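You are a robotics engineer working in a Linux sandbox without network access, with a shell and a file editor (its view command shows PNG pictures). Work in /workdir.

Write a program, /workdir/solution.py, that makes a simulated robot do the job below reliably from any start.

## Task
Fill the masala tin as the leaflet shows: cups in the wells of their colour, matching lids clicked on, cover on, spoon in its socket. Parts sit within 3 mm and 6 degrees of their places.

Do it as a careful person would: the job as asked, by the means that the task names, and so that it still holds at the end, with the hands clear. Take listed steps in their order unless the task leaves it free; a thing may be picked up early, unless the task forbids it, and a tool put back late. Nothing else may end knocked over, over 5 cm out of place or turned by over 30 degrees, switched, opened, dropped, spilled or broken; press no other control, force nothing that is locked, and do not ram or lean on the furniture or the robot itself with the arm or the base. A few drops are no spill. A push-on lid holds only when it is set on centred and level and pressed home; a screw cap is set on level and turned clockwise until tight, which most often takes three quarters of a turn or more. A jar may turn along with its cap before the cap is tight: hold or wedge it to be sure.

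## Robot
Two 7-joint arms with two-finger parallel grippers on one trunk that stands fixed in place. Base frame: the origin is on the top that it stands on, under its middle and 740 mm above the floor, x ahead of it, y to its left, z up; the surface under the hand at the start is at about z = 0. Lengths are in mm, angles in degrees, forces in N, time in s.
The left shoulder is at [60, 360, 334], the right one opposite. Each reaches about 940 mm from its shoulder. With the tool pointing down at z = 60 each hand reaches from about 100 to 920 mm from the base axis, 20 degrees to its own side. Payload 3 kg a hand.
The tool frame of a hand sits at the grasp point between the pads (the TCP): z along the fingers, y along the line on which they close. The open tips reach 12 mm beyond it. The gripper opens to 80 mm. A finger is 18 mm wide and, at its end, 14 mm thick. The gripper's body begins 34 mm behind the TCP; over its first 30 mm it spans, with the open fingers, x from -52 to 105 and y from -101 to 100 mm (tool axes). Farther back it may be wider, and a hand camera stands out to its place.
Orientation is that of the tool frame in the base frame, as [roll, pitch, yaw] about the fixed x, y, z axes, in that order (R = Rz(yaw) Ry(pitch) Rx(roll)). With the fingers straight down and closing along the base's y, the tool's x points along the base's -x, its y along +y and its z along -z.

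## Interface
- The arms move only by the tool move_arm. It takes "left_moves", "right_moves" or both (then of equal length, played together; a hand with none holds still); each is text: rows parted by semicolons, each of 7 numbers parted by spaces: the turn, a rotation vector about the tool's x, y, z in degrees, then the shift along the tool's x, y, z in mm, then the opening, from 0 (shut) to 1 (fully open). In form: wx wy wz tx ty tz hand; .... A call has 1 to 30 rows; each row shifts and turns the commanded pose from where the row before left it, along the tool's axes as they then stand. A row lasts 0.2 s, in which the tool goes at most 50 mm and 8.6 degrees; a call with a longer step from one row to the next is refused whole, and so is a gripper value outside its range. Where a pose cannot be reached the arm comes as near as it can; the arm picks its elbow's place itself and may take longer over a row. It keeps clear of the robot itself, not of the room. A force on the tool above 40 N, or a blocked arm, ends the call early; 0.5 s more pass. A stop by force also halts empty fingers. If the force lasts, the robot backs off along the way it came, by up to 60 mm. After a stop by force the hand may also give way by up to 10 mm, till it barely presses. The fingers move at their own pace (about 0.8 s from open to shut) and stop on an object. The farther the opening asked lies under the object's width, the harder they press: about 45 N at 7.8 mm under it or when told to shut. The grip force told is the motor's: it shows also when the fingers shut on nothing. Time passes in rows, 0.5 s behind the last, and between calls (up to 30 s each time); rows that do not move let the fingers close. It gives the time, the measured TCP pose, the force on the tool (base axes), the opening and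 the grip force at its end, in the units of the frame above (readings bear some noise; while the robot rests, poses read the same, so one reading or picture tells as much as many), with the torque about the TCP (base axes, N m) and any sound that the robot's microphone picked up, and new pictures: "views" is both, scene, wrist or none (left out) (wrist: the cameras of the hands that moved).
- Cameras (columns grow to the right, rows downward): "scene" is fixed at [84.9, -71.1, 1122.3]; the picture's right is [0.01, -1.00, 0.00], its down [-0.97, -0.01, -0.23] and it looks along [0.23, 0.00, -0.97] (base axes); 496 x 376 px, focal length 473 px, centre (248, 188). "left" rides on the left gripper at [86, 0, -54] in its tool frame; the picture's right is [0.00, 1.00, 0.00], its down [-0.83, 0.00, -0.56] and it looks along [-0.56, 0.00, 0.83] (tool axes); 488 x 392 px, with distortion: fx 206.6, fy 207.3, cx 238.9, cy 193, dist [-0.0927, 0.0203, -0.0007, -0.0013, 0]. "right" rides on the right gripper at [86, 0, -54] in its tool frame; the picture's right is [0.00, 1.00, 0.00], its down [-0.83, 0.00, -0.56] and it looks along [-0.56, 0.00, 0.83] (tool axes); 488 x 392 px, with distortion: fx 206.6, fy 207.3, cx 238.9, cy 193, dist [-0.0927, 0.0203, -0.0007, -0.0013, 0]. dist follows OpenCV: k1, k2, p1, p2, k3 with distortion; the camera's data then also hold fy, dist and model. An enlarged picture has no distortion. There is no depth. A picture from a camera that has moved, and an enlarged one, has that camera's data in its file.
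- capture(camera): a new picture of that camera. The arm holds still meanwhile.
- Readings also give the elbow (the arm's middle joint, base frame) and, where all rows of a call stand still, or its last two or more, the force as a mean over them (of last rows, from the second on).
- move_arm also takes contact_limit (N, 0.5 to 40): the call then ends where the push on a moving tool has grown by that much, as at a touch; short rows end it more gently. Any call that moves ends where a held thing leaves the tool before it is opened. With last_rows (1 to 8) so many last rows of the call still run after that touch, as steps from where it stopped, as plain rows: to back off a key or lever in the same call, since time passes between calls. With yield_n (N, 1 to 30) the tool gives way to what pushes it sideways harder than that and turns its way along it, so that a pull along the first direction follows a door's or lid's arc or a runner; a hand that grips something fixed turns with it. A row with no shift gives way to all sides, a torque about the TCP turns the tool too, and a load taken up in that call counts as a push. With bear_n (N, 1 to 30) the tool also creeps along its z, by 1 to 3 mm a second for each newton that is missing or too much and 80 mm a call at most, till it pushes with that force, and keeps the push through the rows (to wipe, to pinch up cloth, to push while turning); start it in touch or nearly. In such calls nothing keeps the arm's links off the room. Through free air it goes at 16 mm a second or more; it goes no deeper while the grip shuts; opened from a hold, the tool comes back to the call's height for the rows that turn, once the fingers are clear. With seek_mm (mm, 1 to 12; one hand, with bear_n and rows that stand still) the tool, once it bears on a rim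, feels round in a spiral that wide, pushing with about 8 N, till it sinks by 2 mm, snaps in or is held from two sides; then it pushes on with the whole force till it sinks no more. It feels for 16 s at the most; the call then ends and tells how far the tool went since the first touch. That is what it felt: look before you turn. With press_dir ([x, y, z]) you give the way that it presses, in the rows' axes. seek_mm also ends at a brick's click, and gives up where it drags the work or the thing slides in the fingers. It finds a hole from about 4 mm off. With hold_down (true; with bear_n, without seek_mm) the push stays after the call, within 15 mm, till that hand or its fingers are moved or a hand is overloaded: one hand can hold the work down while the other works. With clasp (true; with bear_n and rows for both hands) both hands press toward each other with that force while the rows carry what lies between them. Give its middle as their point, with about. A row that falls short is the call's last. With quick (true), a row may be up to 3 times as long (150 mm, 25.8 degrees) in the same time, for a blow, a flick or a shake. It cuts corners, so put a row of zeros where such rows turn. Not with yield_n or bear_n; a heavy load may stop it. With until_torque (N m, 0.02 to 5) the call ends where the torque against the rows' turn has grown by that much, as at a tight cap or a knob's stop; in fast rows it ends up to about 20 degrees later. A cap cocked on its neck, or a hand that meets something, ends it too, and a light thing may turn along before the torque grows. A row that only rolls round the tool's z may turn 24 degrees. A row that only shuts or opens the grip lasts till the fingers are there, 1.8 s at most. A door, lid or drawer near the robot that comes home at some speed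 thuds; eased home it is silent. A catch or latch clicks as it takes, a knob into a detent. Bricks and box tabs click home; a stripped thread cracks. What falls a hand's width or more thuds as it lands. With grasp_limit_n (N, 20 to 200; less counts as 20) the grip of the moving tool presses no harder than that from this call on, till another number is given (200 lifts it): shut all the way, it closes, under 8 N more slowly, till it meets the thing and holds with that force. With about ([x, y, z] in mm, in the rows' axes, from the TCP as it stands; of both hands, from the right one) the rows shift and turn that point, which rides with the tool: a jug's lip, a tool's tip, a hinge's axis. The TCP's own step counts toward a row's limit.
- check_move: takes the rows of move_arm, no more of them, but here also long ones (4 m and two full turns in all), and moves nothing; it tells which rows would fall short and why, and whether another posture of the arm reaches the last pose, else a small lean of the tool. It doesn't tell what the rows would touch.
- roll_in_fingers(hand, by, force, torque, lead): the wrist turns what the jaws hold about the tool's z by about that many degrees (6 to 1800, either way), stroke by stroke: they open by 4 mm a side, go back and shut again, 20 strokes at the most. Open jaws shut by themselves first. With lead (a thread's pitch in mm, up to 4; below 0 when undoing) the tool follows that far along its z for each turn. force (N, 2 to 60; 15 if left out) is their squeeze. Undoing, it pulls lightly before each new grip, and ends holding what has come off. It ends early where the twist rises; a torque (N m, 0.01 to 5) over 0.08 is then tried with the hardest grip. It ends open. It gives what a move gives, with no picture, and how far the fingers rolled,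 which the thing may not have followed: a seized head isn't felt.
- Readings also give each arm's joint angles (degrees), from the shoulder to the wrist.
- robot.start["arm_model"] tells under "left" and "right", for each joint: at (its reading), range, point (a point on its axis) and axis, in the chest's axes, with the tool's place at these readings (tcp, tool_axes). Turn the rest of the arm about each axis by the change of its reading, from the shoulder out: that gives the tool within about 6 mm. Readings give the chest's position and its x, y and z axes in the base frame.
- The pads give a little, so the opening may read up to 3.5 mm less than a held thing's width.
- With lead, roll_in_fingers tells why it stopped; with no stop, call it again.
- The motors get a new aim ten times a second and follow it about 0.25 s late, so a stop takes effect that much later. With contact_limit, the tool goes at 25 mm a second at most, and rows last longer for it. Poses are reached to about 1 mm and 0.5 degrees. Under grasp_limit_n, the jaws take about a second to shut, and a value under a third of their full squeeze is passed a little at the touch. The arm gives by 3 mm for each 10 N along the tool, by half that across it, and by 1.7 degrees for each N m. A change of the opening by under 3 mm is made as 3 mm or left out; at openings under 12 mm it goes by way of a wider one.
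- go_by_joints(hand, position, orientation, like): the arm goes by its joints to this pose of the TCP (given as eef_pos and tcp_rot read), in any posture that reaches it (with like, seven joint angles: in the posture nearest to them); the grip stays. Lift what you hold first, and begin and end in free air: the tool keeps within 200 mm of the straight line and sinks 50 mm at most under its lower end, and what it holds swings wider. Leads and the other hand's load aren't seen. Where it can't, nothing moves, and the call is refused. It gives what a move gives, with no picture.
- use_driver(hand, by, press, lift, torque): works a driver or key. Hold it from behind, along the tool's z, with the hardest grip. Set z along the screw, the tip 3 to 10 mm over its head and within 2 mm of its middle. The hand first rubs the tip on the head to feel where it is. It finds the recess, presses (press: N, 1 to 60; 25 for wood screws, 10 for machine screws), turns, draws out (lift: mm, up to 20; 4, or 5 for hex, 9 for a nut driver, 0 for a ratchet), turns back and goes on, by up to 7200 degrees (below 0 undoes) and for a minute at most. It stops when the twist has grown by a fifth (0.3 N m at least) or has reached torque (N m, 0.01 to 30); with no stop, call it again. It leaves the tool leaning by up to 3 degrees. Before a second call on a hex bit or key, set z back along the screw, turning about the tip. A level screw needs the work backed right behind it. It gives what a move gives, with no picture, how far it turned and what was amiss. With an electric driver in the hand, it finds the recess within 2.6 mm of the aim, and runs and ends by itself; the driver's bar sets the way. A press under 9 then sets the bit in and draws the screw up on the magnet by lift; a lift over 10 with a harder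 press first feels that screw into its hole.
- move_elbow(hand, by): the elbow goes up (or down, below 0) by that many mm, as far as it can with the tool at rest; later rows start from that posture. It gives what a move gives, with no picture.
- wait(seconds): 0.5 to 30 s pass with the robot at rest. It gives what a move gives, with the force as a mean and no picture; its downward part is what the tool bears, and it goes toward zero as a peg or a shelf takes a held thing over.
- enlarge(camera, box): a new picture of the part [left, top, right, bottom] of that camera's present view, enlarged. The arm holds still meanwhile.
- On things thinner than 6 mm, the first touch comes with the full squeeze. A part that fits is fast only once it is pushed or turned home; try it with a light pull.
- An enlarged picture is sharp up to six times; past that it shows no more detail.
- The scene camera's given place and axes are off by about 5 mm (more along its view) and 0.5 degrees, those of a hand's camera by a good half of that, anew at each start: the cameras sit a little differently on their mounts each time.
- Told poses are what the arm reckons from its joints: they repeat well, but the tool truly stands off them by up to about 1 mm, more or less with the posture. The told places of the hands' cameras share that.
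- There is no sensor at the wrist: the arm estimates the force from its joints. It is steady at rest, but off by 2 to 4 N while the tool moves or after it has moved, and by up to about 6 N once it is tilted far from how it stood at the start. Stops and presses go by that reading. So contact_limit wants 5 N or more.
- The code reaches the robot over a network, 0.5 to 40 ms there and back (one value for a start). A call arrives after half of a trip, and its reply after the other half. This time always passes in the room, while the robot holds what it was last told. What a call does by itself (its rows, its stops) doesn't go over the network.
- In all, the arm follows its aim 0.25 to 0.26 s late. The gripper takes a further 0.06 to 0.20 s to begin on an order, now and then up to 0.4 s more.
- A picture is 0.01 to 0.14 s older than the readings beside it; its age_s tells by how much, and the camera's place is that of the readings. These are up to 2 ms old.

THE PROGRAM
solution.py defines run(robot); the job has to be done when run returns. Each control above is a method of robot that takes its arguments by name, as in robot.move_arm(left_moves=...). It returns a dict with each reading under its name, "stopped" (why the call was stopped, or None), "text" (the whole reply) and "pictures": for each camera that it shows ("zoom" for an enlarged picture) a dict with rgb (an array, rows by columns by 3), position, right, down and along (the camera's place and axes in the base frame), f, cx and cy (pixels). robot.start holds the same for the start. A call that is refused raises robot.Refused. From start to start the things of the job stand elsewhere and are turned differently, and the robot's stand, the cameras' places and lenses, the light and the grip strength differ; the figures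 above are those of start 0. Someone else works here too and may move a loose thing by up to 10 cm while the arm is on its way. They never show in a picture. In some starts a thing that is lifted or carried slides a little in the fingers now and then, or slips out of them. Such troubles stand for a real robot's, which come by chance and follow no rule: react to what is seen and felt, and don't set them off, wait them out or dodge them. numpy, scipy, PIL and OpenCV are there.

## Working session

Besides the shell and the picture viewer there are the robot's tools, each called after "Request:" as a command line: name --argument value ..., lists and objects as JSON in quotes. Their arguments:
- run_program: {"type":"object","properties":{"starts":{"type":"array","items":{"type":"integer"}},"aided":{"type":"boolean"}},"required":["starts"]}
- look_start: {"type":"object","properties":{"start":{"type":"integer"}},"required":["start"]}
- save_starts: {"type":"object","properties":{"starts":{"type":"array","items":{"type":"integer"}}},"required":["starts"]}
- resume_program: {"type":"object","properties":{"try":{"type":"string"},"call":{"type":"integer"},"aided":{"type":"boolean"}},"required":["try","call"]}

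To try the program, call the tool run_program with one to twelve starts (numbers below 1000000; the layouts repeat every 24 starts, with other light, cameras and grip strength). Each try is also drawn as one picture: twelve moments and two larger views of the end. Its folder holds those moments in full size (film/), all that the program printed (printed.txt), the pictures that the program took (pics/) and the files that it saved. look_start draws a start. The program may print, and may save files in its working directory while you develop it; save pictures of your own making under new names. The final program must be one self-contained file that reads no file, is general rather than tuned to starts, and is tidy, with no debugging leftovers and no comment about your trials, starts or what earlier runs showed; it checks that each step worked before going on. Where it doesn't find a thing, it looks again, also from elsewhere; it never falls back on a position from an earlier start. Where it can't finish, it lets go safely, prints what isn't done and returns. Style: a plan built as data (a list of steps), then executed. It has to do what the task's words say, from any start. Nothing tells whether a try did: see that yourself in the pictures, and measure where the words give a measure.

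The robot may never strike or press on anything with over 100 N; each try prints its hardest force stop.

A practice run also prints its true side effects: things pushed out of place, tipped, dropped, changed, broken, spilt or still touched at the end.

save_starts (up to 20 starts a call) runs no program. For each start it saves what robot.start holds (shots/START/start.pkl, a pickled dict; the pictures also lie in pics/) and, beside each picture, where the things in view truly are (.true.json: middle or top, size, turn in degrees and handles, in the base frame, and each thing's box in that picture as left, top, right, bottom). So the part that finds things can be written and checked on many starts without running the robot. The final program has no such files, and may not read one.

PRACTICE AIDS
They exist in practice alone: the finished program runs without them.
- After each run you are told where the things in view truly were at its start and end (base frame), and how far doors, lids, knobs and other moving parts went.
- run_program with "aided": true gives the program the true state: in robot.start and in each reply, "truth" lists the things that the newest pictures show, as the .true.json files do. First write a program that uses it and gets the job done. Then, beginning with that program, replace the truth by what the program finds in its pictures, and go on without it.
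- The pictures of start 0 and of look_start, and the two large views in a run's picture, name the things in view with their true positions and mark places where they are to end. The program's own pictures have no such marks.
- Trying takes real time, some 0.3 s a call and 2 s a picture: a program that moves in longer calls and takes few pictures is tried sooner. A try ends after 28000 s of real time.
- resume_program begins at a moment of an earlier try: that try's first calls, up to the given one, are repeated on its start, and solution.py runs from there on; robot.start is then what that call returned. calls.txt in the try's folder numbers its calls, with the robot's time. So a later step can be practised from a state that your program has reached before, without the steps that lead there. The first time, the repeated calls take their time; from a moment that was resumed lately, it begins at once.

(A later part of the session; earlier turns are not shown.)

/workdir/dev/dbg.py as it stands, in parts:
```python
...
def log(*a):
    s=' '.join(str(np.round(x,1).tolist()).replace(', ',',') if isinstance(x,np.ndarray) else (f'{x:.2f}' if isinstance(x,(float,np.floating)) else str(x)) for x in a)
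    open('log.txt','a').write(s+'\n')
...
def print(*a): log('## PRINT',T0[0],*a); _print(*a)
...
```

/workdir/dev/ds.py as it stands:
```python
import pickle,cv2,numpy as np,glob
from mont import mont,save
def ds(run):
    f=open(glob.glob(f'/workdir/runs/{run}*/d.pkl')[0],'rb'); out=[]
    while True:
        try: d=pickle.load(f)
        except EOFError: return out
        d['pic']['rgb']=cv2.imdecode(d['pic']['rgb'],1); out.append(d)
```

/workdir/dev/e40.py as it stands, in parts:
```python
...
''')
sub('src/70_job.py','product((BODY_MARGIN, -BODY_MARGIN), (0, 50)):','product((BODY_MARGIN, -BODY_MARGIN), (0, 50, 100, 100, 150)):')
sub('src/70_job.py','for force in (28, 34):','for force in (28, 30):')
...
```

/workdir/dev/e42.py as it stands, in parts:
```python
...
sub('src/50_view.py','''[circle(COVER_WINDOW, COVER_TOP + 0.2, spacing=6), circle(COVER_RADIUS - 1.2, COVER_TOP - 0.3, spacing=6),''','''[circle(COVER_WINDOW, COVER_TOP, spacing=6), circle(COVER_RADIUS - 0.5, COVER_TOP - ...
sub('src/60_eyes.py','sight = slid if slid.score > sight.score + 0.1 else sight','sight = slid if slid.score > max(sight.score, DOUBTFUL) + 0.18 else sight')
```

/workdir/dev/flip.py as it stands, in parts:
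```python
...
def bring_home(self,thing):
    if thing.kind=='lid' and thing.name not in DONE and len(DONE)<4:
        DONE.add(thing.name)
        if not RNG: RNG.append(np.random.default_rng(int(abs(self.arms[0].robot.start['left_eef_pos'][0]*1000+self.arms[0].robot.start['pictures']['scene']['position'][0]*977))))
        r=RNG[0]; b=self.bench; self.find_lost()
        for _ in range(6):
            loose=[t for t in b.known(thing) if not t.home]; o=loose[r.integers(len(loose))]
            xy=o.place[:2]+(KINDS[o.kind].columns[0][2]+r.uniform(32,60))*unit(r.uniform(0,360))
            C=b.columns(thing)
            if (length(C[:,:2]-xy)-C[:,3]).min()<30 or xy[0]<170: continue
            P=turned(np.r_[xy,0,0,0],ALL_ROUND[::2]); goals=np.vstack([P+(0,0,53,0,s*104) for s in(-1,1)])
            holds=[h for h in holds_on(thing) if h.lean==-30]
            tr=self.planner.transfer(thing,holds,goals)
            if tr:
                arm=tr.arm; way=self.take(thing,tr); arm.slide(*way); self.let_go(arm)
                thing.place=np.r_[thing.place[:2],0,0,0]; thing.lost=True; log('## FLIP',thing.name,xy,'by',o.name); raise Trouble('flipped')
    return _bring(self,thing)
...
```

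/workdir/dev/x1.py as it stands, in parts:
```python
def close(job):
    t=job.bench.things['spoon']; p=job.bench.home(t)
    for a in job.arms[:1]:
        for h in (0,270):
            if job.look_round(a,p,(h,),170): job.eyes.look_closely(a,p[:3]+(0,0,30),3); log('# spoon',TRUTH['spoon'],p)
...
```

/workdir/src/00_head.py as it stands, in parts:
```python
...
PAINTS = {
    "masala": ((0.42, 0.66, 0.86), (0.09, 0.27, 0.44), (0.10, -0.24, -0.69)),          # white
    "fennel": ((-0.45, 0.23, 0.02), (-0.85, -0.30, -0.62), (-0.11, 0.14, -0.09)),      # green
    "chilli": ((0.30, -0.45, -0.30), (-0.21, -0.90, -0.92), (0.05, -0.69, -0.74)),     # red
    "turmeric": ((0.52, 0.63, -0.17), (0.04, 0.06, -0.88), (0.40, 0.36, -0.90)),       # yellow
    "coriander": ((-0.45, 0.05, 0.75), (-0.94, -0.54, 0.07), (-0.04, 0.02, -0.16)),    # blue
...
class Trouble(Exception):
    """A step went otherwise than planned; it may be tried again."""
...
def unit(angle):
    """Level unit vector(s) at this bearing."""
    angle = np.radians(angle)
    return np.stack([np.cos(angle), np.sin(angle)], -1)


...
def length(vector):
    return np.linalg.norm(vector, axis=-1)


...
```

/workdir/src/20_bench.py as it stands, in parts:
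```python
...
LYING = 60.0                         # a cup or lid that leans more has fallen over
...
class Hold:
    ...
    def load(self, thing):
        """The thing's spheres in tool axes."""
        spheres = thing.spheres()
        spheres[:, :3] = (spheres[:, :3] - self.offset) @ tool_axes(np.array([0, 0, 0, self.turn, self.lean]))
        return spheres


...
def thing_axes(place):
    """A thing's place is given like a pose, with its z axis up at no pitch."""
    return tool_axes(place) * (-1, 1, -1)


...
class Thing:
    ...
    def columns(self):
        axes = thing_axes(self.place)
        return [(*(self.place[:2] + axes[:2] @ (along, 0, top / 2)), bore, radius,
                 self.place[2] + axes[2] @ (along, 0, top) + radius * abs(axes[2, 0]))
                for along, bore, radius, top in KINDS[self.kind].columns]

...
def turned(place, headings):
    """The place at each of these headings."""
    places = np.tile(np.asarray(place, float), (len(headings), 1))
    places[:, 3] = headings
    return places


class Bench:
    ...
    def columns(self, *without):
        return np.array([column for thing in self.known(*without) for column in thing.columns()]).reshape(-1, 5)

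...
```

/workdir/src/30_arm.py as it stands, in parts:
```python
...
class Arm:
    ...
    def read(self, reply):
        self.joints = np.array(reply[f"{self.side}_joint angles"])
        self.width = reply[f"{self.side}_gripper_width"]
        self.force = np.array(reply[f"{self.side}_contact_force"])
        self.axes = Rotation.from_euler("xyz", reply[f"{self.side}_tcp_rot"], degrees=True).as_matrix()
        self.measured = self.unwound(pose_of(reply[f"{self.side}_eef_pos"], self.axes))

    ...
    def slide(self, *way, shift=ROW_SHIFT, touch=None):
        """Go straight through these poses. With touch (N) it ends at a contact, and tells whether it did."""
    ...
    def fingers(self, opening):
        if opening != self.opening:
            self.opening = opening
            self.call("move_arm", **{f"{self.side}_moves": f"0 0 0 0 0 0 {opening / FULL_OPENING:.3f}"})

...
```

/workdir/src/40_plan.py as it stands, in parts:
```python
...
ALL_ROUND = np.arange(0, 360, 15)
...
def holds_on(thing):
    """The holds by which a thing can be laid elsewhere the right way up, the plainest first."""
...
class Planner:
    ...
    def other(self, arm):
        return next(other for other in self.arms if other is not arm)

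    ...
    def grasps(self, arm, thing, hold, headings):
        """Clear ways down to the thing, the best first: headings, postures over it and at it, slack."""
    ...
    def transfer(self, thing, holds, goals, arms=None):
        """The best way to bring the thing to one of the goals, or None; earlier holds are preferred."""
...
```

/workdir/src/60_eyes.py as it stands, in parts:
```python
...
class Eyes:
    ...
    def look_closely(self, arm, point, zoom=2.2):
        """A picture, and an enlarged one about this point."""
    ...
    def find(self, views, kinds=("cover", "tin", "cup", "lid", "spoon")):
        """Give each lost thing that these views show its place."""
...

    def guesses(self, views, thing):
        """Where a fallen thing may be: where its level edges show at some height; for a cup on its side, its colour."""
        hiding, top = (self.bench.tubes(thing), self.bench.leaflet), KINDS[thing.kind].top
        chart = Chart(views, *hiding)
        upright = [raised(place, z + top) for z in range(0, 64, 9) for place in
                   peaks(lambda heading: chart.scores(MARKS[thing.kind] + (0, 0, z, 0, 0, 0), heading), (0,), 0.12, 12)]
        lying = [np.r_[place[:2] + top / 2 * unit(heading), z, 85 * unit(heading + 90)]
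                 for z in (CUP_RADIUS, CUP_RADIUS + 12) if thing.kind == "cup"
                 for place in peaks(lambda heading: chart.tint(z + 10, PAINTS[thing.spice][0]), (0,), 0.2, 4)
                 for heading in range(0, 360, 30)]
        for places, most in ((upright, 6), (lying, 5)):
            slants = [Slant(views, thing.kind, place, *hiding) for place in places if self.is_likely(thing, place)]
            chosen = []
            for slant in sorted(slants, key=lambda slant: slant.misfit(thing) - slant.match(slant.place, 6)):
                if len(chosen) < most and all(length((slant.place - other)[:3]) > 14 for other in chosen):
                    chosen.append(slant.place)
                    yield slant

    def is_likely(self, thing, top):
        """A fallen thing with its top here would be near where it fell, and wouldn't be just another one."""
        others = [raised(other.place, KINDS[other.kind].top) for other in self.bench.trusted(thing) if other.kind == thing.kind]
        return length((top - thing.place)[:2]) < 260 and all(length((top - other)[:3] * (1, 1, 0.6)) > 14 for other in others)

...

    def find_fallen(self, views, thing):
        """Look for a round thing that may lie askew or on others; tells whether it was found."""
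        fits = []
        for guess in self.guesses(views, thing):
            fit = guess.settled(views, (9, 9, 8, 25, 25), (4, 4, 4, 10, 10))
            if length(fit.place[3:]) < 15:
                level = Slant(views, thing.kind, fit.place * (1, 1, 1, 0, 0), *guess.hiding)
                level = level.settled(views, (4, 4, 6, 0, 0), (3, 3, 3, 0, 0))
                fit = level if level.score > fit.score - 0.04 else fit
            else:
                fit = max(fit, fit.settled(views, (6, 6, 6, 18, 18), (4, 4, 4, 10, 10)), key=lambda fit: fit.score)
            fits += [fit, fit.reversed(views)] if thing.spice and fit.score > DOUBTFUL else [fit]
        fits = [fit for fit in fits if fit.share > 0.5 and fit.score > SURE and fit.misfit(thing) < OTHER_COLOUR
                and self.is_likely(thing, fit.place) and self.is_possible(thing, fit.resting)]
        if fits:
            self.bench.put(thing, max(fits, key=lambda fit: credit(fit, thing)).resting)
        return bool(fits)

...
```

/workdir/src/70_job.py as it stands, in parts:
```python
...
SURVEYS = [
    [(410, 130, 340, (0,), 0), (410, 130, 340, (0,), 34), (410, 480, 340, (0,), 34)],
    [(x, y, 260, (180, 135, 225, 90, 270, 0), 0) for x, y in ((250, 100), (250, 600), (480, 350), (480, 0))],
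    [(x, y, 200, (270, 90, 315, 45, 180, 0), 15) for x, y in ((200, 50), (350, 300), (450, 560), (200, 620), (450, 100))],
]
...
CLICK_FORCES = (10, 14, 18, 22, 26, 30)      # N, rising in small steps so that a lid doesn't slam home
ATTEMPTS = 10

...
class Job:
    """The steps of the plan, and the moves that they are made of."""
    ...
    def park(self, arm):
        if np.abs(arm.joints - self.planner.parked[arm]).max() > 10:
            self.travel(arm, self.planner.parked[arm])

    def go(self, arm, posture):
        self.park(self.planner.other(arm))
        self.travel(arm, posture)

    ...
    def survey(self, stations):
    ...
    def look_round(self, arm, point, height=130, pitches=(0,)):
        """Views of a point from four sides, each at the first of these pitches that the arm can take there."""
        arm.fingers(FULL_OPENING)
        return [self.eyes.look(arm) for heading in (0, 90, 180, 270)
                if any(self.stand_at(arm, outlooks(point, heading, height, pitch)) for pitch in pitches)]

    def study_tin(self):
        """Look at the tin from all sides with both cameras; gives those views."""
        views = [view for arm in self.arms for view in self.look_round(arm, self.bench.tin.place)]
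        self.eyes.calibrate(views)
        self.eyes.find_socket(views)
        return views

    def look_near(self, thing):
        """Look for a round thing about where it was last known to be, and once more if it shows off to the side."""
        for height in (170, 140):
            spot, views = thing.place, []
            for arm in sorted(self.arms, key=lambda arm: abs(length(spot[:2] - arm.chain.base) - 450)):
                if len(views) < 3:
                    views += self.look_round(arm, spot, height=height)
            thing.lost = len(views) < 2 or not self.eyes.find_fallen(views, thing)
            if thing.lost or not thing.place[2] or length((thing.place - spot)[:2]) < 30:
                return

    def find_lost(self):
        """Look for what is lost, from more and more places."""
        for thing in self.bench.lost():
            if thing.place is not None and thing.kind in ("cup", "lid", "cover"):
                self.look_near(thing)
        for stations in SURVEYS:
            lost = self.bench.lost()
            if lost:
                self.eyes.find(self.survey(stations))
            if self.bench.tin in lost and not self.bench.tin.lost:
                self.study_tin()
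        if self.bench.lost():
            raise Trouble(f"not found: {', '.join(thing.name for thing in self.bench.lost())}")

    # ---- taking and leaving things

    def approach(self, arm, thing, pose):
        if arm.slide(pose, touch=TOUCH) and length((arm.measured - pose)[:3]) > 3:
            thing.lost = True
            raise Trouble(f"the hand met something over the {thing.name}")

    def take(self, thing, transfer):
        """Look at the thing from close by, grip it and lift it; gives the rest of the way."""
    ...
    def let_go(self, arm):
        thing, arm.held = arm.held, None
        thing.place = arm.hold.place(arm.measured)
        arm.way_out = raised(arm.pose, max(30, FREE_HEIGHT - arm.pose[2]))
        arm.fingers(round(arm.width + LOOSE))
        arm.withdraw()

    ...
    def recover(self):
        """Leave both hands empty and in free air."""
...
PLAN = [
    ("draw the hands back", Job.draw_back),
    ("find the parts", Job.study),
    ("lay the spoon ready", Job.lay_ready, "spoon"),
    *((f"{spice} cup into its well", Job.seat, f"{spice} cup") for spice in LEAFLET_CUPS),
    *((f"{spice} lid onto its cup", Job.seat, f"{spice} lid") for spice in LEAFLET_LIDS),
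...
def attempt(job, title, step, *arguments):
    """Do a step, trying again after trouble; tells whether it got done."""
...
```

```bash
cd /workdir; python3 - <<'E'
p='src/70_job.py'; s=open(p).read()
s=s.replace("views += self.look_round(arm, spot, height=height)","views += self.look_round(arm, spot, height, (0, 20, -20, 40))")
old=s[s.index('    def find_lost('):s.index('    # ---- taking and leaving')]
new='''    def find_lost(self):
        """Look for what is lost, from more and more places."""
        def fallen():
            return [thing for thing in self.bench.lost() if thing.place is not None and thing.kind in ("cup", "lid", "cover")]

        for thing in fallen():
            self.look_near(thing)
        for stations in SURVEYS:
            lost = self.bench.lost()
            if not lost:
                return
            views = self.survey(stations)
            self.eyes.find(views)
            for thing in fallen():
                if self.eyes.find_fallen(views, thing, within=np.inf):
                    self.look_near(thing)
            if self.bench.tin in lost and not self.bench.tin.lost:
                self.study_tin()
        if self.bench.lost():
            raise Trouble(f"not found: {', '.join(thing.name for thing in self.bench.lost())}")

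'''
s=s.replace(old,new).replace("ATTEMPTS = 10","ATTEMPTS = 14")
open(p,'w').write(s)
p='src/60_eyes.py'; s=open(p).read()
s=s.replace("def guesses(self, views, thing):","def guesses(self, views, thing, within):")
s=s.replace("for place in places if self.is_likely(thing, place)]","for place in places if self.is_likely(thing, place, within)]")
s=s.replace("def is_likely(self, thing, top):","def is_likely(self, thing, top, within):")
s=s.replace("[:2]) < 260 and all(","[:2]) < within and all(")
s=s.replace("def find_fallen(self, views, thing):","def find_fallen(self, views, thing, within=260):")
s=s.replace("in self.guesses(views, thing):","in self.guesses(views, thing, within):")
s=s.replace("self.is_likely(thing, fit.place) and","self.is_likely(thing, fit.place, within) and")
open(p,'w').write(s)
p='dev/dbg.py'; s=open(p).read()
open(p,'w').write(s)
E
cat > dev/topple.py <<'E'

# ==== practice only: lay each cup on its side, and take pictures of it
def run(robot):
    job=Job(robot); JOB[:]=[job]; b=job.bench
    attempt(job,*PLAN[0]); attempt(job,*PLAN[1])
    r=np.random.default_rng(int(abs(robot.start['left_eef_pos'][0]*1000+robot.start['pictures']['scene']['position'][0]*977)))
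    for spice in PAINTS:
      try:
        job.recover(); job.find_lost()
        thing=b.things[f'{spice} cup']; tr=None
        for _ in range(40):
            xy=np.array([r.uniform(150,520),b.leaflet.foot[1]+r.uniform(-420,480)]); C=b.columns(thing)
            if (length(C[:,:2]-xy)-C[:,3]).min()<55: continue
            P=turned(np.r_[xy,0,0,0],ALL_ROUND[::3]+r.uniform(0,45)); P[:,:2]-=21*unit(P[:,3]); goals=P+(0,0,26,0,90)
            tr=job.planner.transfer(thing,[h for h in holds_on(thing) if h.lean==-30],goals)
            if tr: break
        if not tr: log('## no topple',spice); continue
        arm=tr.arm; way=job.take(thing,tr); arm.slide(*way); job.let_go(arm)
        label=thing.place.copy(); thing.place=np.r_[xy,0,0,0]; thing.lost=True; n0=NPIC[0]
        job.look_near(thing); n1=NPIC[0]; found=thing.place.copy(); close=[]
        if not thing.lost and thing.overturned:
            back=found.copy(); back[:3]+=42*thing_axes(found)[:,2]; back[3]+=180; back[4]=180-found[4]
            for place in (found,back):
                thing.place=place
                for hold,a in product(holds_on(thing)[:2]+holds_on(thing)[3:4],job.arms):
                    g=job.planner.grasps(a,thing,hold,place[3]+np.array([0,180]))
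                    if g:
                        job.park(job.planner.other(a)); a.fingers(hold.opening); job.go(a,g[0][1]); close.append(NPIC[0]); job.eyes.look_closely(a,thing.middle,3); break
            thing.place=found
        log('## LYING',repr((thing.name,label.round(1).tolist(),found.round(1).tolist(),thing.lost,n0,n1,close)))
        thing.lost=False
      except Trouble as e: log('## trouble',e)
    for st in SURVEYS[:2]:
        n0=NPIC[0]; job.survey(st); log('## SURVEY',n0,NPIC[0])
E
dev/mk.sh dev/dbg.py dev/topple.py
```

```text
(no output)
```

Request:
run_program --starts '[239,238,228,233,234,236]' --aided true

```text
start 239: the program ran to its end; ended at 606 s after 282 calls; force stops 0; side effects: none; picture: runs/064_start239/film.png
truly, at the start (base frame, mm): masala tin base middle [370.0, -226.0, 18.0], turned -89.0 degrees; masala cup middle [553.0, -80.0, 21.0], turned 22.0 degrees; turmeric cup middle [566.0, 62.0, 21.0], turned -79.0 degrees; chilli cup middle [129.0, 193.0, 21.0], turned 116.0 degrees; fennel cup middle [330.0, -33.0, 21.0], turned -78.0 degrees; mustard cup middle [435.0, -10.0, 21.0], turned 84.0 degrees; cumin cup middle [445.0, 286.0, 21.0], turned -84.0 degrees; coriander cup middle [445.0, 81.0, 21.0], turned 81.0 degrees; masala tin cover middle [479.0, -579.0, 43.0], turned -174.0 degrees; spice spoon middle [532.0, -291.0, 6.0], turned -143.0 degrees; masala lid middle [179.0, -324.0, 12.0], turned -55.0 degrees; turmeric lid middle [279.0, 111.0, 12.0], turned -102.0 degrees; chilli lid middle [180.0, 0.0, 12.0], turned -58.0 degrees; fennel lid middle [273.0, -525.0, 12.0], turned 134.0 degrees; mustard lid middle [449.0, 164.0, 12.0], turned -99.0 degrees; cumin lid middle [270.0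, -431.0, 12.0], turned -72.0 degrees
truly, at the end (base frame, mm): masala tin base middle [370.0, -226.0, 18.0], turned -89.0 degrees; masala cup middle [567.0, -26.0, 21.0], turned 23.0 degrees; turmeric cup middle [493.0, -411.0, 25.0], turned -125.0 degrees; chilli cup middle [163.0, -155.0, 24.0], turned -72.0 degrees; fennel cup middle [189.0, 257.0, 25.0], turned 61.0 degrees; mustard cup middle [280.0, 283.0, 25.0], turned -10.0 degrees; cumin cup middle [358.0, 236.0, 25.0], turned 174.0 degrees; coriander cup middle [334.0, 26.0, 24.0], turned 166.0 degrees; masala tin cover middle [479.0, -579.0, 43.0], turned -174.0 degrees; spice spoon middle [532.0, -291.0, 6.0], turned -143.0 degrees; masala lid middle [179.0, -324.0, 12.0], turned -55.0 degrees; turmeric lid middle [279.0, 111.0, 12.0], turned -102.0 degrees; chilli lid middle [180.0, 0.0, 12.0], turned -58.0 degrees; fennel lid middle [273.0, -525.0, 12.0], turned 134.0 degrees; mustard lid middle [449.0, 164.0, 12.0], turned -99.0 degrees; cumin lid middle [270.0, -431.0, 12.0], turned -72.0 degrees

start 238: the program ran to its end; ended at 512 s after 244 calls; force stops 2, the hardest at 238 N; side effects: none; picture: runs/064_start238/film.png
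truly, at the start (base frame, mm): masala tin base middle [343.0, -175.0, 18.0], turned -91.0 degrees; masala cup middle [307.0, 288.0, 21.0], turned -64.0 degrees; turmeric cup middle [571.0, 173.0, 21.0], turned 155.0 degrees; chilli cup middle [121.0, 27.0, 21.0], turned 119.0 degrees; fennel cup middle [456.0, 64.0, 21.0], turned -30.0 degrees; mustard cup middle [88.0, 222.0, 21.0], turned 178.0 degrees; cumin cup middle [503.0, -42.0, 21.0], turned -8.0 degrees; coriander cup middle [359.0, 47.0, 21.0], turned 53.0 degrees; masala tin cover middle [428.0, -493.0, 43.0], turned -15.0 degrees; spice spoon middle [550.0, -167.0, 6.0], turned -138.0 degrees; masala lid middle [224.0, -435.0, 12.0], turned 152.0 degrees; turmeric lid middle [169.0, -161.0, 12.0], turned 70.0 degrees; chilli lid middle [348.0, 166.0, 12.0], turned -19.0 degrees; fennel lid middle [173.0, -277.0, 12.0], turned 155.0 degrees; mustard lid middle [418.0, 268.0, 12.0], turned 130.0 degrees; cumin lid middle [150.0, -642.0, 12.0], turned 123.0 degrees
truly, at the end (base frame, mm): masala tin base middle [343.0, -175.0, 18.0], turned -91.0 degrees; masala cup middle [231.0, -586.0, 25.0], turned 9.0 degrees; turmeric cup middle [226.0, 150.0, 25.0], turned -47.0 degrees; chilli cup middle [187.0, 80.0, 25.0], turned -153.0 degrees; fennel cup middle [515.0, 67.0, 25.0], turned 130.0 degrees; mustard cup middle [88.0, 222.0, 21.0], turned 178.0 degrees; cumin cup middle [168.0, -410.0, 21.0], turned 162.0 degrees; coriander cup middle [434.0, 101.0, 25.0], turned -14.0 degrees; masala tin cover middle [399.0, -439.0, 43.0], turned -15.0 degrees; spice spoon middle [550.0, -167.0, 6.0], turned -138.0 degrees; masala lid middle [224.0, -435.0, 12.0], turned 152.0 degrees; turmeric lid middle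 [169.0, -161.0, 12.0], turned 70.0 degrees; chilli lid middle [348.0, 166.0, 12.0], turned -19.0 degrees; fennel lid middle [173.0, -277.0, 12.0], turned 155.0 degrees; mustard lid middle [418.0, 268.0, 12.0], turned 130.0 degrees; cumin lid middle [150.0, -642.0, 12.0], turned 123.0 degrees

start 228: the program ran to its end; ended at 617 s after 269 calls; force stops 0; side effects: none; picture: runs/064_start228/film.png
truly, at the start (base frame, mm): masala tin base middle [352.0, 41.0, 18.0], turned -90.0 degrees; masala cup middle [242.0, 456.0, 21.0], turned -26.0 degrees; turmeric cup middle [489.0, 250.0, 21.0], turned -69.0 degrees; chilli cup middle [390.0, 512.0, 21.0], turned -123.0 degrees; fennel cup middle [522.0, 165.0, 21.0], turned -159.0 degrees; mustard cup middle [524.0, 454.0, 21.0], turned -17.0 degrees; cumin cup middle [242.0, 336.0, 21.0], turned -134.0 degrees; coriander cup middle [490.0, 357.0, 21.0], turned 69.0 degrees; masala tin cover middle [496.0, -304.0, 43.0], turned 15.0 degrees; spice spoon middle [535.0, 40.0, 6.0], turned 177.0 degrees; masala lid middle [247.0, -198.0, 12.0], turned 57.0 degrees; turmeric lid middle [251.0, 220.0, 12.0], turned 24.0 degrees; chilli lid middle [148.0, -67.0, 12.0], turned -33.0 degrees; fennel lid middle [142.0, -251.0, 12.0], turned -84.0 degrees; mustard lid middle [356.0, 313.0, 12.0], turned -121.0 degrees; cumin lid middle [163.0, -164.0, 12.0], turned 113.0 degrees
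truly, at the end (base frame, mm): masala tin base middle [352.0, 41.0, 18.0], turned -90.0 degrees; masala cup middle [470.0, 548.0, 25.0], turned 147.0 degrees; turmeric cup middle [165.0, 286.0, 25.0], turned -141.0 degrees; chilli cup middle [495.0, -91.0, 25.0], turned 91.0 degrees; fennel cup middle [242.0, -326.0, 25.0], turned -163.0 degrees; mustard cup middle [471.0, 401.0, 25.0], turned 79.0 degrees; cumin cup middle [518.0, 255.0, 25.0], turned -78.0 degrees; coriander cup middle [338.0, -195.0, 25.0], turned 55.0 degrees; masala tin cover middle [496.0, -304.0, 43.0], turned 15.0 degrees; spice spoon middle [535.0, 40.0, 6.0], turned 177.0 degrees; masala lid middle [247.0, -198.0, 12.0], turned 57.0 degrees; turmeric lid middle [251.0, 220.0, 12.0], turned 24.0 degrees; chilli lid middle [148.0, -67.0, 12.0], turned -33.0 degrees; fennel lid middle [142.0, -251.0, 12.0], turned -84.0 degrees; mustard lid middle [356.0, 313.0, 12.0], turned -121.0 degrees; cumin lid middle [163.0, -164.0, 12.0], turned 113.0 degrees

start 233: the program ran to its end; ended at 614 s after 284 calls; force stops 0; side effects: none; picture: runs/064_start233/film.png
truly, at the start (base frame, mm): masala tin base middle [366.0, 84.0, 18.0], turned -87.0 degrees; masala cup middle [403.0, 377.0, 21.0], turned -37.0 degrees; turmeric cup middle [226.0, 278.0, 21.0], turned 104.0 degrees; chilli cup middle [223.0, 506.0, 21.0], turned -166.0 degrees; fennel cup middle [431.0, 283.0, 21.0], turned 14.0 degrees; mustard cup middle [558.0, 229.0, 21.0], turned -131.0 degrees; cumin cup middle [544.0, 308.0, 21.0], turned 172.0 degrees; coriander cup middle [308.0, 388.0, 21.0], turned -63.0 degrees; masala tin cover middle [442.0, -250.0, 43.0], turned 7.0 degrees; spice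 spoon middle [539.0, 112.0, 6.0], turned -134.0 degrees; masala lid middle [184.0, -19.0, 12.0], turned -171.0 degrees; turmeric lid middle [528.0, 426.0, 12.0], turned -130.0 degrees; chilli lid middle [433.0, 453.0, 12.0], turned -92.0 degrees; fennel lid middle [248.0, -99.0, 12.0], turned -109.0 degrees; mustard lid middle [443.0, 548.0, 12.0], turned -74.0 degrees; cumin lid middle [161.0, -251.0, 12.0], turned 80.0 degrees
truly, at the end (base frame, mm): masala tin base middle [366.0, 84.0, 18.0], turned -87.0 degrees; masala cup middle [156.0, -110.0, 25.0], turned 52.0 degrees; turmeric cup middle [364.0, 284.0, 25.0], turned 54.0 degrees; chilli cup middle [350.0, 619.0, 25.0], turned 159.0 degrees; fennel cup middle [196.0, 616.0, 25.0], turned 136.0 degrees; mustard cup middle [455.0, 311.0, 25.0], turned -158.0 degrees; cumin cup middle [242.0, 399.0, 25.0], turned -98.0 degrees; coriander cup middle [510.0, 635.0, 25.0], turned -10.0 degrees; masala tin cover middle [442.0, -250.0, 43.0], turned 7.0 degrees; spice spoon middle [539.0, 112.0, 6.0], turned -134.0 degrees; masala lid middle [184.0, -19.0, 12.0], turned -171.0 degrees; turmeric lid middle [528.0, 426.0, 12.0], turned -130.0 degrees; chilli lid middle [433.0, 453.0, 12.0], turned -92.0 degrees; fennel lid middle [248.0, -99.0, 12.0], turned -109.0 degrees; mustard lid middle [443.0, 548.0, 12.0], turned -74.0 degrees; cumin lid middle [161.0, -251.0, 12.0], turned 80.0 degrees

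start 234: the program ran to its end; ended at 629 s after 274 calls; force stops 0; side effects: none; picture: runs/064_start234/film.png
truly, at the start (base frame, mm): masala tin base middle [359.0, -141.0, 18.0], turned -90.0 degrees; masala cup middle [368.0, 160.0, 21.0], turned 103.0 degrees; turmeric cup middle [511.0, 97.0, 21.0], turned 42.0 degrees; chilli cup middle [276.0, 255.0, 21.0], turned -108.0 degrees; fennel cup middle [298.0, 73.0, 21.0], turned 72.0 degrees; mustard cup middle [174.0, 206.0, 21.0], turned -60.0 degrees; cumin cup middle [365.0, 351.0, 21.0], turned -75.0 degrees; coriander cup middle [603.0, 220.0, 21.0], turned -136.0 degrees; masala tin cover middle [492.0, -439.0, 43.0], turned -89.0 degrees; spice spoon middle [533.0, -102.0, 6.0], turned 167.0 degrees; masala lid middle [247.0, -471.0, 12.0], turned 102.0 degrees; turmeric lid middle [286.0, 177.0, 12.0], turned -169.0 degrees; chilli lid middle [195.0, 111.0, 12.0], turned -35.0 degrees; fennel lid middle [80.0, -109.0, 12.0], turned 28.0 degrees; mustard lid middle [472.0, 238.0, 12.0], turned -85.0 degrees; cumin lid middle [179.0, -251.0, 12.0], turned 1.0 degrees
truly, at the end (base frame, mm): masala tin base middle [359.0, -141.0, 18.0], turned -90.0 degrees; masala cup middle [298.0, -324.0, 25.0], turned 26.0 degrees; turmeric cup middle [513.0, 97.0, 25.0], turned -168.0 degrees; chilli cup middle [361.0, 103.0, 25.0], turned 34.0 degrees; fennel cup middle [233.0, 45.0, 21.0], turned 72.0 degrees; mustard cup middle [180.0, -423.0, 25.0], turned 1.0 degrees; cumin cup middle [507.0, 334.0, 25.0], turned 17.0 degrees; coriander cup middle [288.0, 314.0, 25.0], turned -147.0 degrees; masala tin cover middle [492.0, -439.0, 43.0], turned -89.0 degrees; spice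 spoon middle [533.0, -102.0, 6.0], turned 167.0 degrees; masala lid middle [247.0, -471.0, 12.0], turned 102.0 degrees; turmeric lid middle [286.0, 177.0, 12.0], turned -169.0 degrees; chilli lid middle [195.0, 111.0, 12.0], turned -35.0 degrees; fennel lid middle [80.0, -109.0, 12.0], turned 28.0 degrees; mustard lid middle [472.0, 238.0, 12.0], turned -85.0 degrees; cumin lid middle [179.0, -251.0, 12.0], turned 1.0 degrees

start 236: the program ran to its end; ended at 557 s after 258 calls; force stops 0; side effects: none; picture: runs/064_start236/film.png
truly, at the start (base frame, mm): masala tin base middle [370.0, -96.0, 18.0], turned -92.0 degrees; masala cup middle [535.0, 82.0, 21.0], turned -176.0 degrees; turmeric cup middle [43.0, 234.0, 21.0], turned 156.0 degrees; chilli cup middle [374.0, 338.0, 21.0], turned 109.0 degrees; fennel cup middle [201.0, 213.0, 21.0], turned -69.0 degrees; mustard cup middle [421.0, 182.0, 21.0], turned -46.0 degrees; cumin cup middle [533.0, 354.0, 21.0], turned 18.0 degrees; coriander cup middle [425.0, 92.0, 21.0], turned 116.0 degrees; masala tin cover middle [444.0, -492.0, 43.0], turned -119.0 degrees; spice spoon middle [549.0, -43.0, 6.0], turned 169.0 degrees; masala lid middle [433.0, -280.0, 12.0], turned -97.0 degrees; turmeric lid middle [292.0, 208.0, 12.0], turned -126.0 degrees; chilli lid middle [167.0, -27.0, 12.0], turned -107.0 degrees; fennel lid middle [206.0, -298.0, 12.0], turned -77.0 degrees; mustard lid middle [183.0, 114.0, 12.0], turned 113.0 degrees; cumin lid middle [135.0, -162.0, 12.0], turned 93.0 degrees
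truly, at the end (base frame, mm): masala tin base middle [370.0, -96.0, 18.0], turned -92.0 degrees; masala cup middle [230.0, 302.0, 25.0], turned -33.0 degrees; turmeric cup middle [43.0, 234.0, 21.0], turned 156.0 degrees; chilli cup middle [240.0, -390.0, 25.0], turned 162.0 degrees; fennel cup middle [523.0, -296.0, 25.0], turned -144.0 degrees; mustard cup middle [397.0, 365.0, 25.0], turned 64.0 degrees; cumin cup middle [303.0, -252.0, 25.0], turned -176.0 degrees; coriander cup middle [353.0, 282.0, 25.0], turned -36.0 degrees; masala tin cover middle [444.0, -492.0, 43.0], turned -119.0 degrees; spice spoon middle [549.0, -43.0, 6.0], turned 169.0 degrees; masala lid middle [433.0, -280.0, 12.0], turned -97.0 degrees; turmeric lid middle [292.0, 208.0, 12.0], turned -126.0 degrees; chilli lid middle [167.0, -27.0, 12.0], turned -107.0 degrees; fennel lid middle [206.0, -298.0, 12.0], turned -77.0 degrees; mustard lid middle [183.0, 114.0, 12.0], turned 113.0 degrees; cumin lid middle [135.0, -162.0, 12.0], turned 93.0 degrees
```

```bash
cd /workdir; grep -n "passed its limit" -B14 -A4 runs/064_start238/log.txt | grep -v "^[0-9]*-      pic" | cut -c1-230
```

```text
223-## LYING ('coriander cup', [440.1, 116.9, 26.7, 252.9, 90.1], [439.1, 121.1, 24.3, -107.3, 90.8], False, 57, 61, [61, 63])
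224-#  take cumin cup right [499.5,-41.9,0.0,0.0,0.0] lean -30 turn 0.00 h 90.00 merit 44.08 to [223.1,-342.1,32.0,57.3,60.0]
225-      l go_b 427.20 [339.8,499.8,600.5,1105.0,0.0] F [-0.1,-0.2,1.3] w 58.60  
226-      r go_b 431.60 [499.8,-86.1,104.2,810.0,-30.1] F [-2.0,-1.2,-0.6] w 59.00  
229-    confirm cumin cup True 0.68 0.07 by [4.6,-1.6,0.0,0.0] err [ 1.  -1.4  0. ] tilt 0
230-      r move 432.60 [503.5,-86.8,104.1,810.0,-29.8] F [-2.3,-1.1,-0.8] w 59.00  
231-      r move 435.10 [503.3,-64.6,59.1,810.0,-29.8] F [-0.2,-0.4,-0.8] w 59.00 {'contact_limit': 8.0} 
233-    confirm cumin cup True 0.67 0.08 by [-0.0,3.8,0.0,0.0] err [1.  2.4 0. ] tilt 0
234-      r move 437.00 [503.5,-46.2,33.7,810.0,-29.8] F [-0.6,-0.5,-0.3] w 59.00 {'contact_limit': 8.0} 
235-      r move 438.60 [503.6,-46.2,33.5,810.0,-29.8] F [-0.8,-0.5,-0.3] w 48.40  
236-      r move 439.70 [503.5,-49.4,99.7,810.0,-29.8] F [-1.4,0.4,-1.7] w 48.40  
237:      r move 444.20 [223.6,-341.7,54.5,777.2,59.8] F [0.4,0.3,2.7] w 48.40  ['stopped in row 19 (right hand): the force on the tool passed its limit at 238 N (the readings are from after the stop); the commanded pose is now th
238:## trouble the right arm was held up: stopped in row 19 (right hand): the force on the tool passed its limit at 238 N (the readings are from after the stop); the commanded pose is now the measured one
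239:      r move 445.70 [302.0,-341.6,73.2,776.6,60.5] F [-1.0,-0.3,2.2] w 48.60  ['stopped in row 5 (right hand): the force on the tool passed its limit at 40 N (the readings are from after the stop); the commanded pose is now th
240:## trouble the right arm was held up: stopped in row 5 (right hand): the force on the tool passed its limit at 40 N (the readings are from after the stop); the commanded pose is now the measured one
241-      r go_b 449.20 [339.8,-500.0,600.4,695.1,0.0] F [0.2,1.2,-0.2] w 48.10  
242-      l move 450.40 [340.2,499.3,600.2,1104.9,0.0] F [-0.3,0.9,0.2] w 79.40  
243-      l go_b 452.70 [410.3,129.6,340.2,1080.0,-0.0] F [0.3,1.4,-0.1] w 79.40  
```

View /workdir/runs/064_start238/film.png

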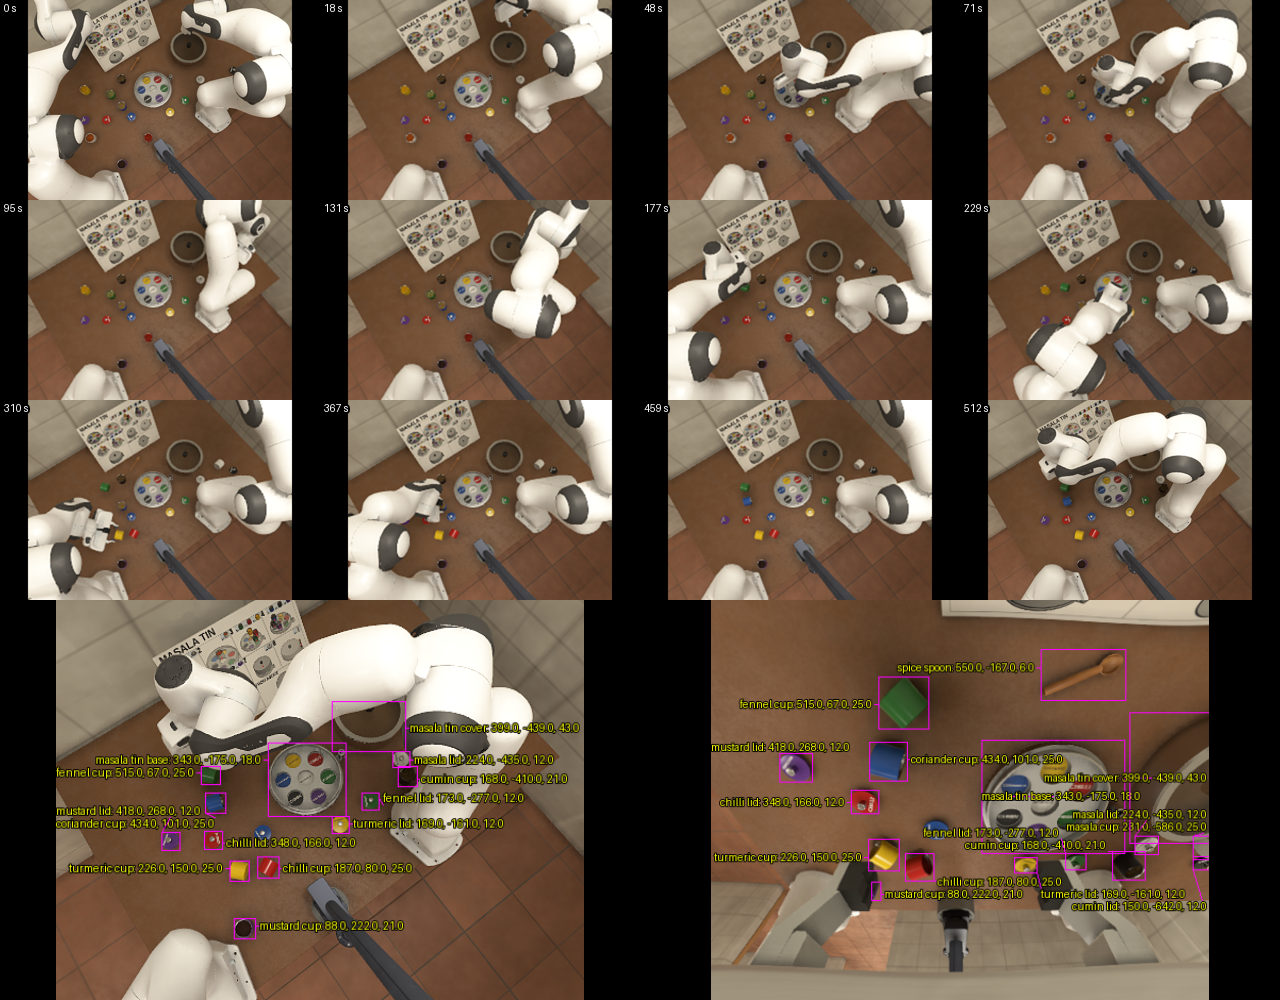

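```bash
cd /workdir; sed -i 's/arm.slide(\*way); job.let_go(arm)/arm.slide(*way[:-1]); arm.slide(way[-1],touch=8); job.let_go(arm)/' dev/topple.py; sed -i 's/arm.slide(\*way); self.let_go(arm)/arm.slide(*way[:-1]); arm.slide(way[-1],touch=8); self.let_go(arm)/' dev/flip.py
cd dev; cat > l0.py <<'E'
from vb2 import *
import os
cases=pickle.load(open('lying.pkl','rb')) if os.path.exists('lying.pkl') else {}
for r in sorted(glob.glob(f'/workdir/runs/{sys.argv[1]}*')):
    run=r.split('/')[-1]; D=ds(run)
    for l in open(r+'/log.txt'):
        if l.startswith('## LYING'):
            name,label,found,lost,n0,n1,close=eval(l[9:])
            t=D[n1-1]['truth'].get(name); label=np.array(label); found=np.array(found)
            dot=thing_axes(label)[:,2]@thing_axes(found)[:,2]; e=found[:3]+21*thing_axes(found)[:,2]-t['centre']
            print(run[4:],name,'lost' if lost else '',n1-n0,len(close),'dot %.2f'%dot,e,'tilt',t['tilt'],'<<<<' if dot<.9 or lost or length(e)>5 else '')
            enc=lambda d:dict(d,pic=dict(d['pic'],rgb=cv2.imencode('.png',d['pic']['rgb'])[1]))
            if 80<t['tilt']<100: cases[f'{run[9:]}_{name[:-4]}']=dict(name=name,label=label,found=found,truth=t,near=[enc(d) for d in D[n0:n1]],close=[[enc(D[i]),enc(D[i+1])] for i in close])
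pickle.dump(cases,open('lying.pkl','wb')); print(len(cases))
E
python3 l0.py 064
```

```text
start228 masala cup  4 2 dot 1.00 [ 0.8  1.5 -0.3] tilt 90 
start228 fennel cup  4 0 dot -1.00 [-0.5  0.8 -2.1] tilt 90 <<<<
start228 chilli cup  4 2 dot -1.00 [-0.3 -0.8 -1.7] tilt 90 <<<<
start228 turmeric cup  4 0 dot -0.94 [-0.9  0.8 -0.3] tilt 90 <<<<
start228 coriander cup  4 0 dot 0.00 [ 46.  187.7  -4. ] tilt 90 <<<<
start228 cumin cup  4 1 dot 1.00 [ 0.8  1.3 -1.3] tilt 90 
start228 mustard cup  4 2 dot 1.00 [ 0.9  1.8 -1.5] tilt 90 
start233 masala cup  4 1 dot 1.00 [ 0.2  1.  -1. ] tilt 90 
start233 fennel cup  4 1 dot -1.00 [ 1.1  0.9 -1.9] tilt 90 <<<<
start233 chilli cup  4 2 dot -1.00 [ 0.  -0.7 -2.3] tilt 90 <<<<
start233 turmeric cup  4 2 dot -1.00 [ 0.3  0.6 -0.3] tilt 90 <<<<
start233 coriander cup  4 2 dot 1.00 [-0.3 -0.7 -1.7] tilt 90 
start233 cumin cup  4 1 dot 1.00 [-0.  -0.1 -1.3] tilt 90 
start233 mustard cup  4 2 dot 1.00 [-0.   0.2 -0.6] tilt 90 
start234 masala cup  4 2 dot 1.00 [-0.  -0.7  0.6] tilt 90 
start234 chilli cup  4 2 dot -1.00 [ 1.1  1.2 -1.3] tilt 90 <<<<
start234 turmeric cup  4 2 dot -1.00 [ 0.7  1.6 -1.1] tilt 90 <<<<
start234 coriander cup  4 1 dot -1.00 [ 0.5  0.7 -1. ] tilt 90 <<<<
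start234 cumin cup  4 2 dot 1.00 [ 0.5 -0.  -1.9] tilt 90 
start234 mustard cup  4 0 dot -1.00 [ 0.1 -0.  -1.8] tilt 90 <<<<
start236 masala cup  4 1 dot 1.00 [-0.2 -0.7  0.8] tilt 90 
start236 fennel cup  4 2 dot 1.00 [-0.  -0.1 -3.2] tilt 90 
start236 chilli cup  4 0 dot -1.00 [-0.5 -0.2 -2.4] tilt 90 <<<<
start236 coriander cup  4 2 dot 1.00 [-1.5  0.8 -2. ] tilt 90 
start236 cumin cup  4 2 dot -1.00 [-0.1 -0.9 -4.7] tilt 90 <<<<
start236 mustard cup  4 2 dot 1.00 [-0.6  0.2 -1.3] tilt 90 
start238 masala cup  4 1 dot 1.00 [-0.2  0.5 -1.2] tilt 90 
start238 fennel cup  4 2 dot -1.00 [-0.5 -0.3 -0.7] tilt 90 <<<<
start238 chilli cup  4 2 dot -1.00 [ 0.2 -0.6 -1.8] tilt 90 <<<<
start238 turmeric cup  4 1 dot -1.00 [ 1.6 -0.2  0. ] tilt 90 <<<<
start238 coriander cup  4 2 dot 1.00 [-1.1  0.1 -1. ] tilt 90 
start239 fennel cup  4 1 dot -1.00 [-0.5  0.6 -0.4] tilt 90 <<<<
start239 chilli cup  4 1 dot -1.00 [ 1.1  0.1 -2.6] tilt 90 <<<<
start239 turmeric cup  4 1 dot -1.00 [-0.   0.3 -0. ] tilt 90 <<<<
start239 coriander cup  4 2 dot 1.00 [ 0.1  0.4 -0.9] tilt 90 
start239 cumin cup  4 2 dot -1.00 [ 0.3  0.4 -3. ] tilt 90 <<<<
start239 mustard cup  4 2 dot 1.00 [ 0.1 -0.4 -1.8] tilt 90 
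37
```

```bash
cd /workdir; ls; ls dev; wc -l src/*.py; cp dev/solution_063.py solution.py
```

```text
dev
pics
runs
shots
solution.py
src
start0
v
aid.py
aims.pkl
blocked.py
c1.py
c2.py
c3.py
c4.py
c5.py
c6.py
c7.py
calls.py
cov.py
d1.py
d2.py
d3.py
d4.py
d5.py
d6.py
d7.py
d8.py
dbg.py
drop.py
drop2.py
ds.py
e.py
e1.py
e2.py
e3.py
e4.py
e40.py
e41.py
e42.py
e5.py
e6.py
e7.py
e8.py
ed.py
endpics.py
endpics2.py
f0.py
f1.py
f2.py
f3.py
f5.py
f6.py
f7.py
fall.pkl
fall_lids.pkl
flip.py
g1.pkl
g1.py
g2.py
g3.py
k1.py
k2.py
k3.py
k4.py
k5.py
k6.py
k7.py
k8.py
l0.py
lay.py
lg.sh
lying.pkl
m2.py
m3.py
mk.sh
mont.py
mp.py
mpics.py
p1.py
p2.py
p3.py
p4.py
p5.py
p6.py
p7.py
p8.py
p9.py
peck.py
py
q1.py
q10.py
q2.py
q3.py
q4.py
q5.py
q6.py
q7.py
q8.py
q9.py
roll.py
s1.py
s10.py
s2.py
s3.py
s4.py
s5.py
s6.py
s7.py
s8.py
s9.py
snaps.py
solution_035.py
solution_038.py
solution_042.py
solution_046.py
solution_063.py
t1.py
t2.py
t3.py
t4.py
topple.py
unused.py
vb.py
vb2.py
vlib.py
x1.py
x2.py
x3.py
xlib.py
   111 src/00_head.py
   226 src/10_kin.py
   204 src/20_bench.py
   164 src/30_arm.py
   291 src/40_plan.py
   314 src/50_view.py
   106 src/55_chart.py
   252 src/60_eyes.py
   425 src/70_job.py
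  2093 total
```

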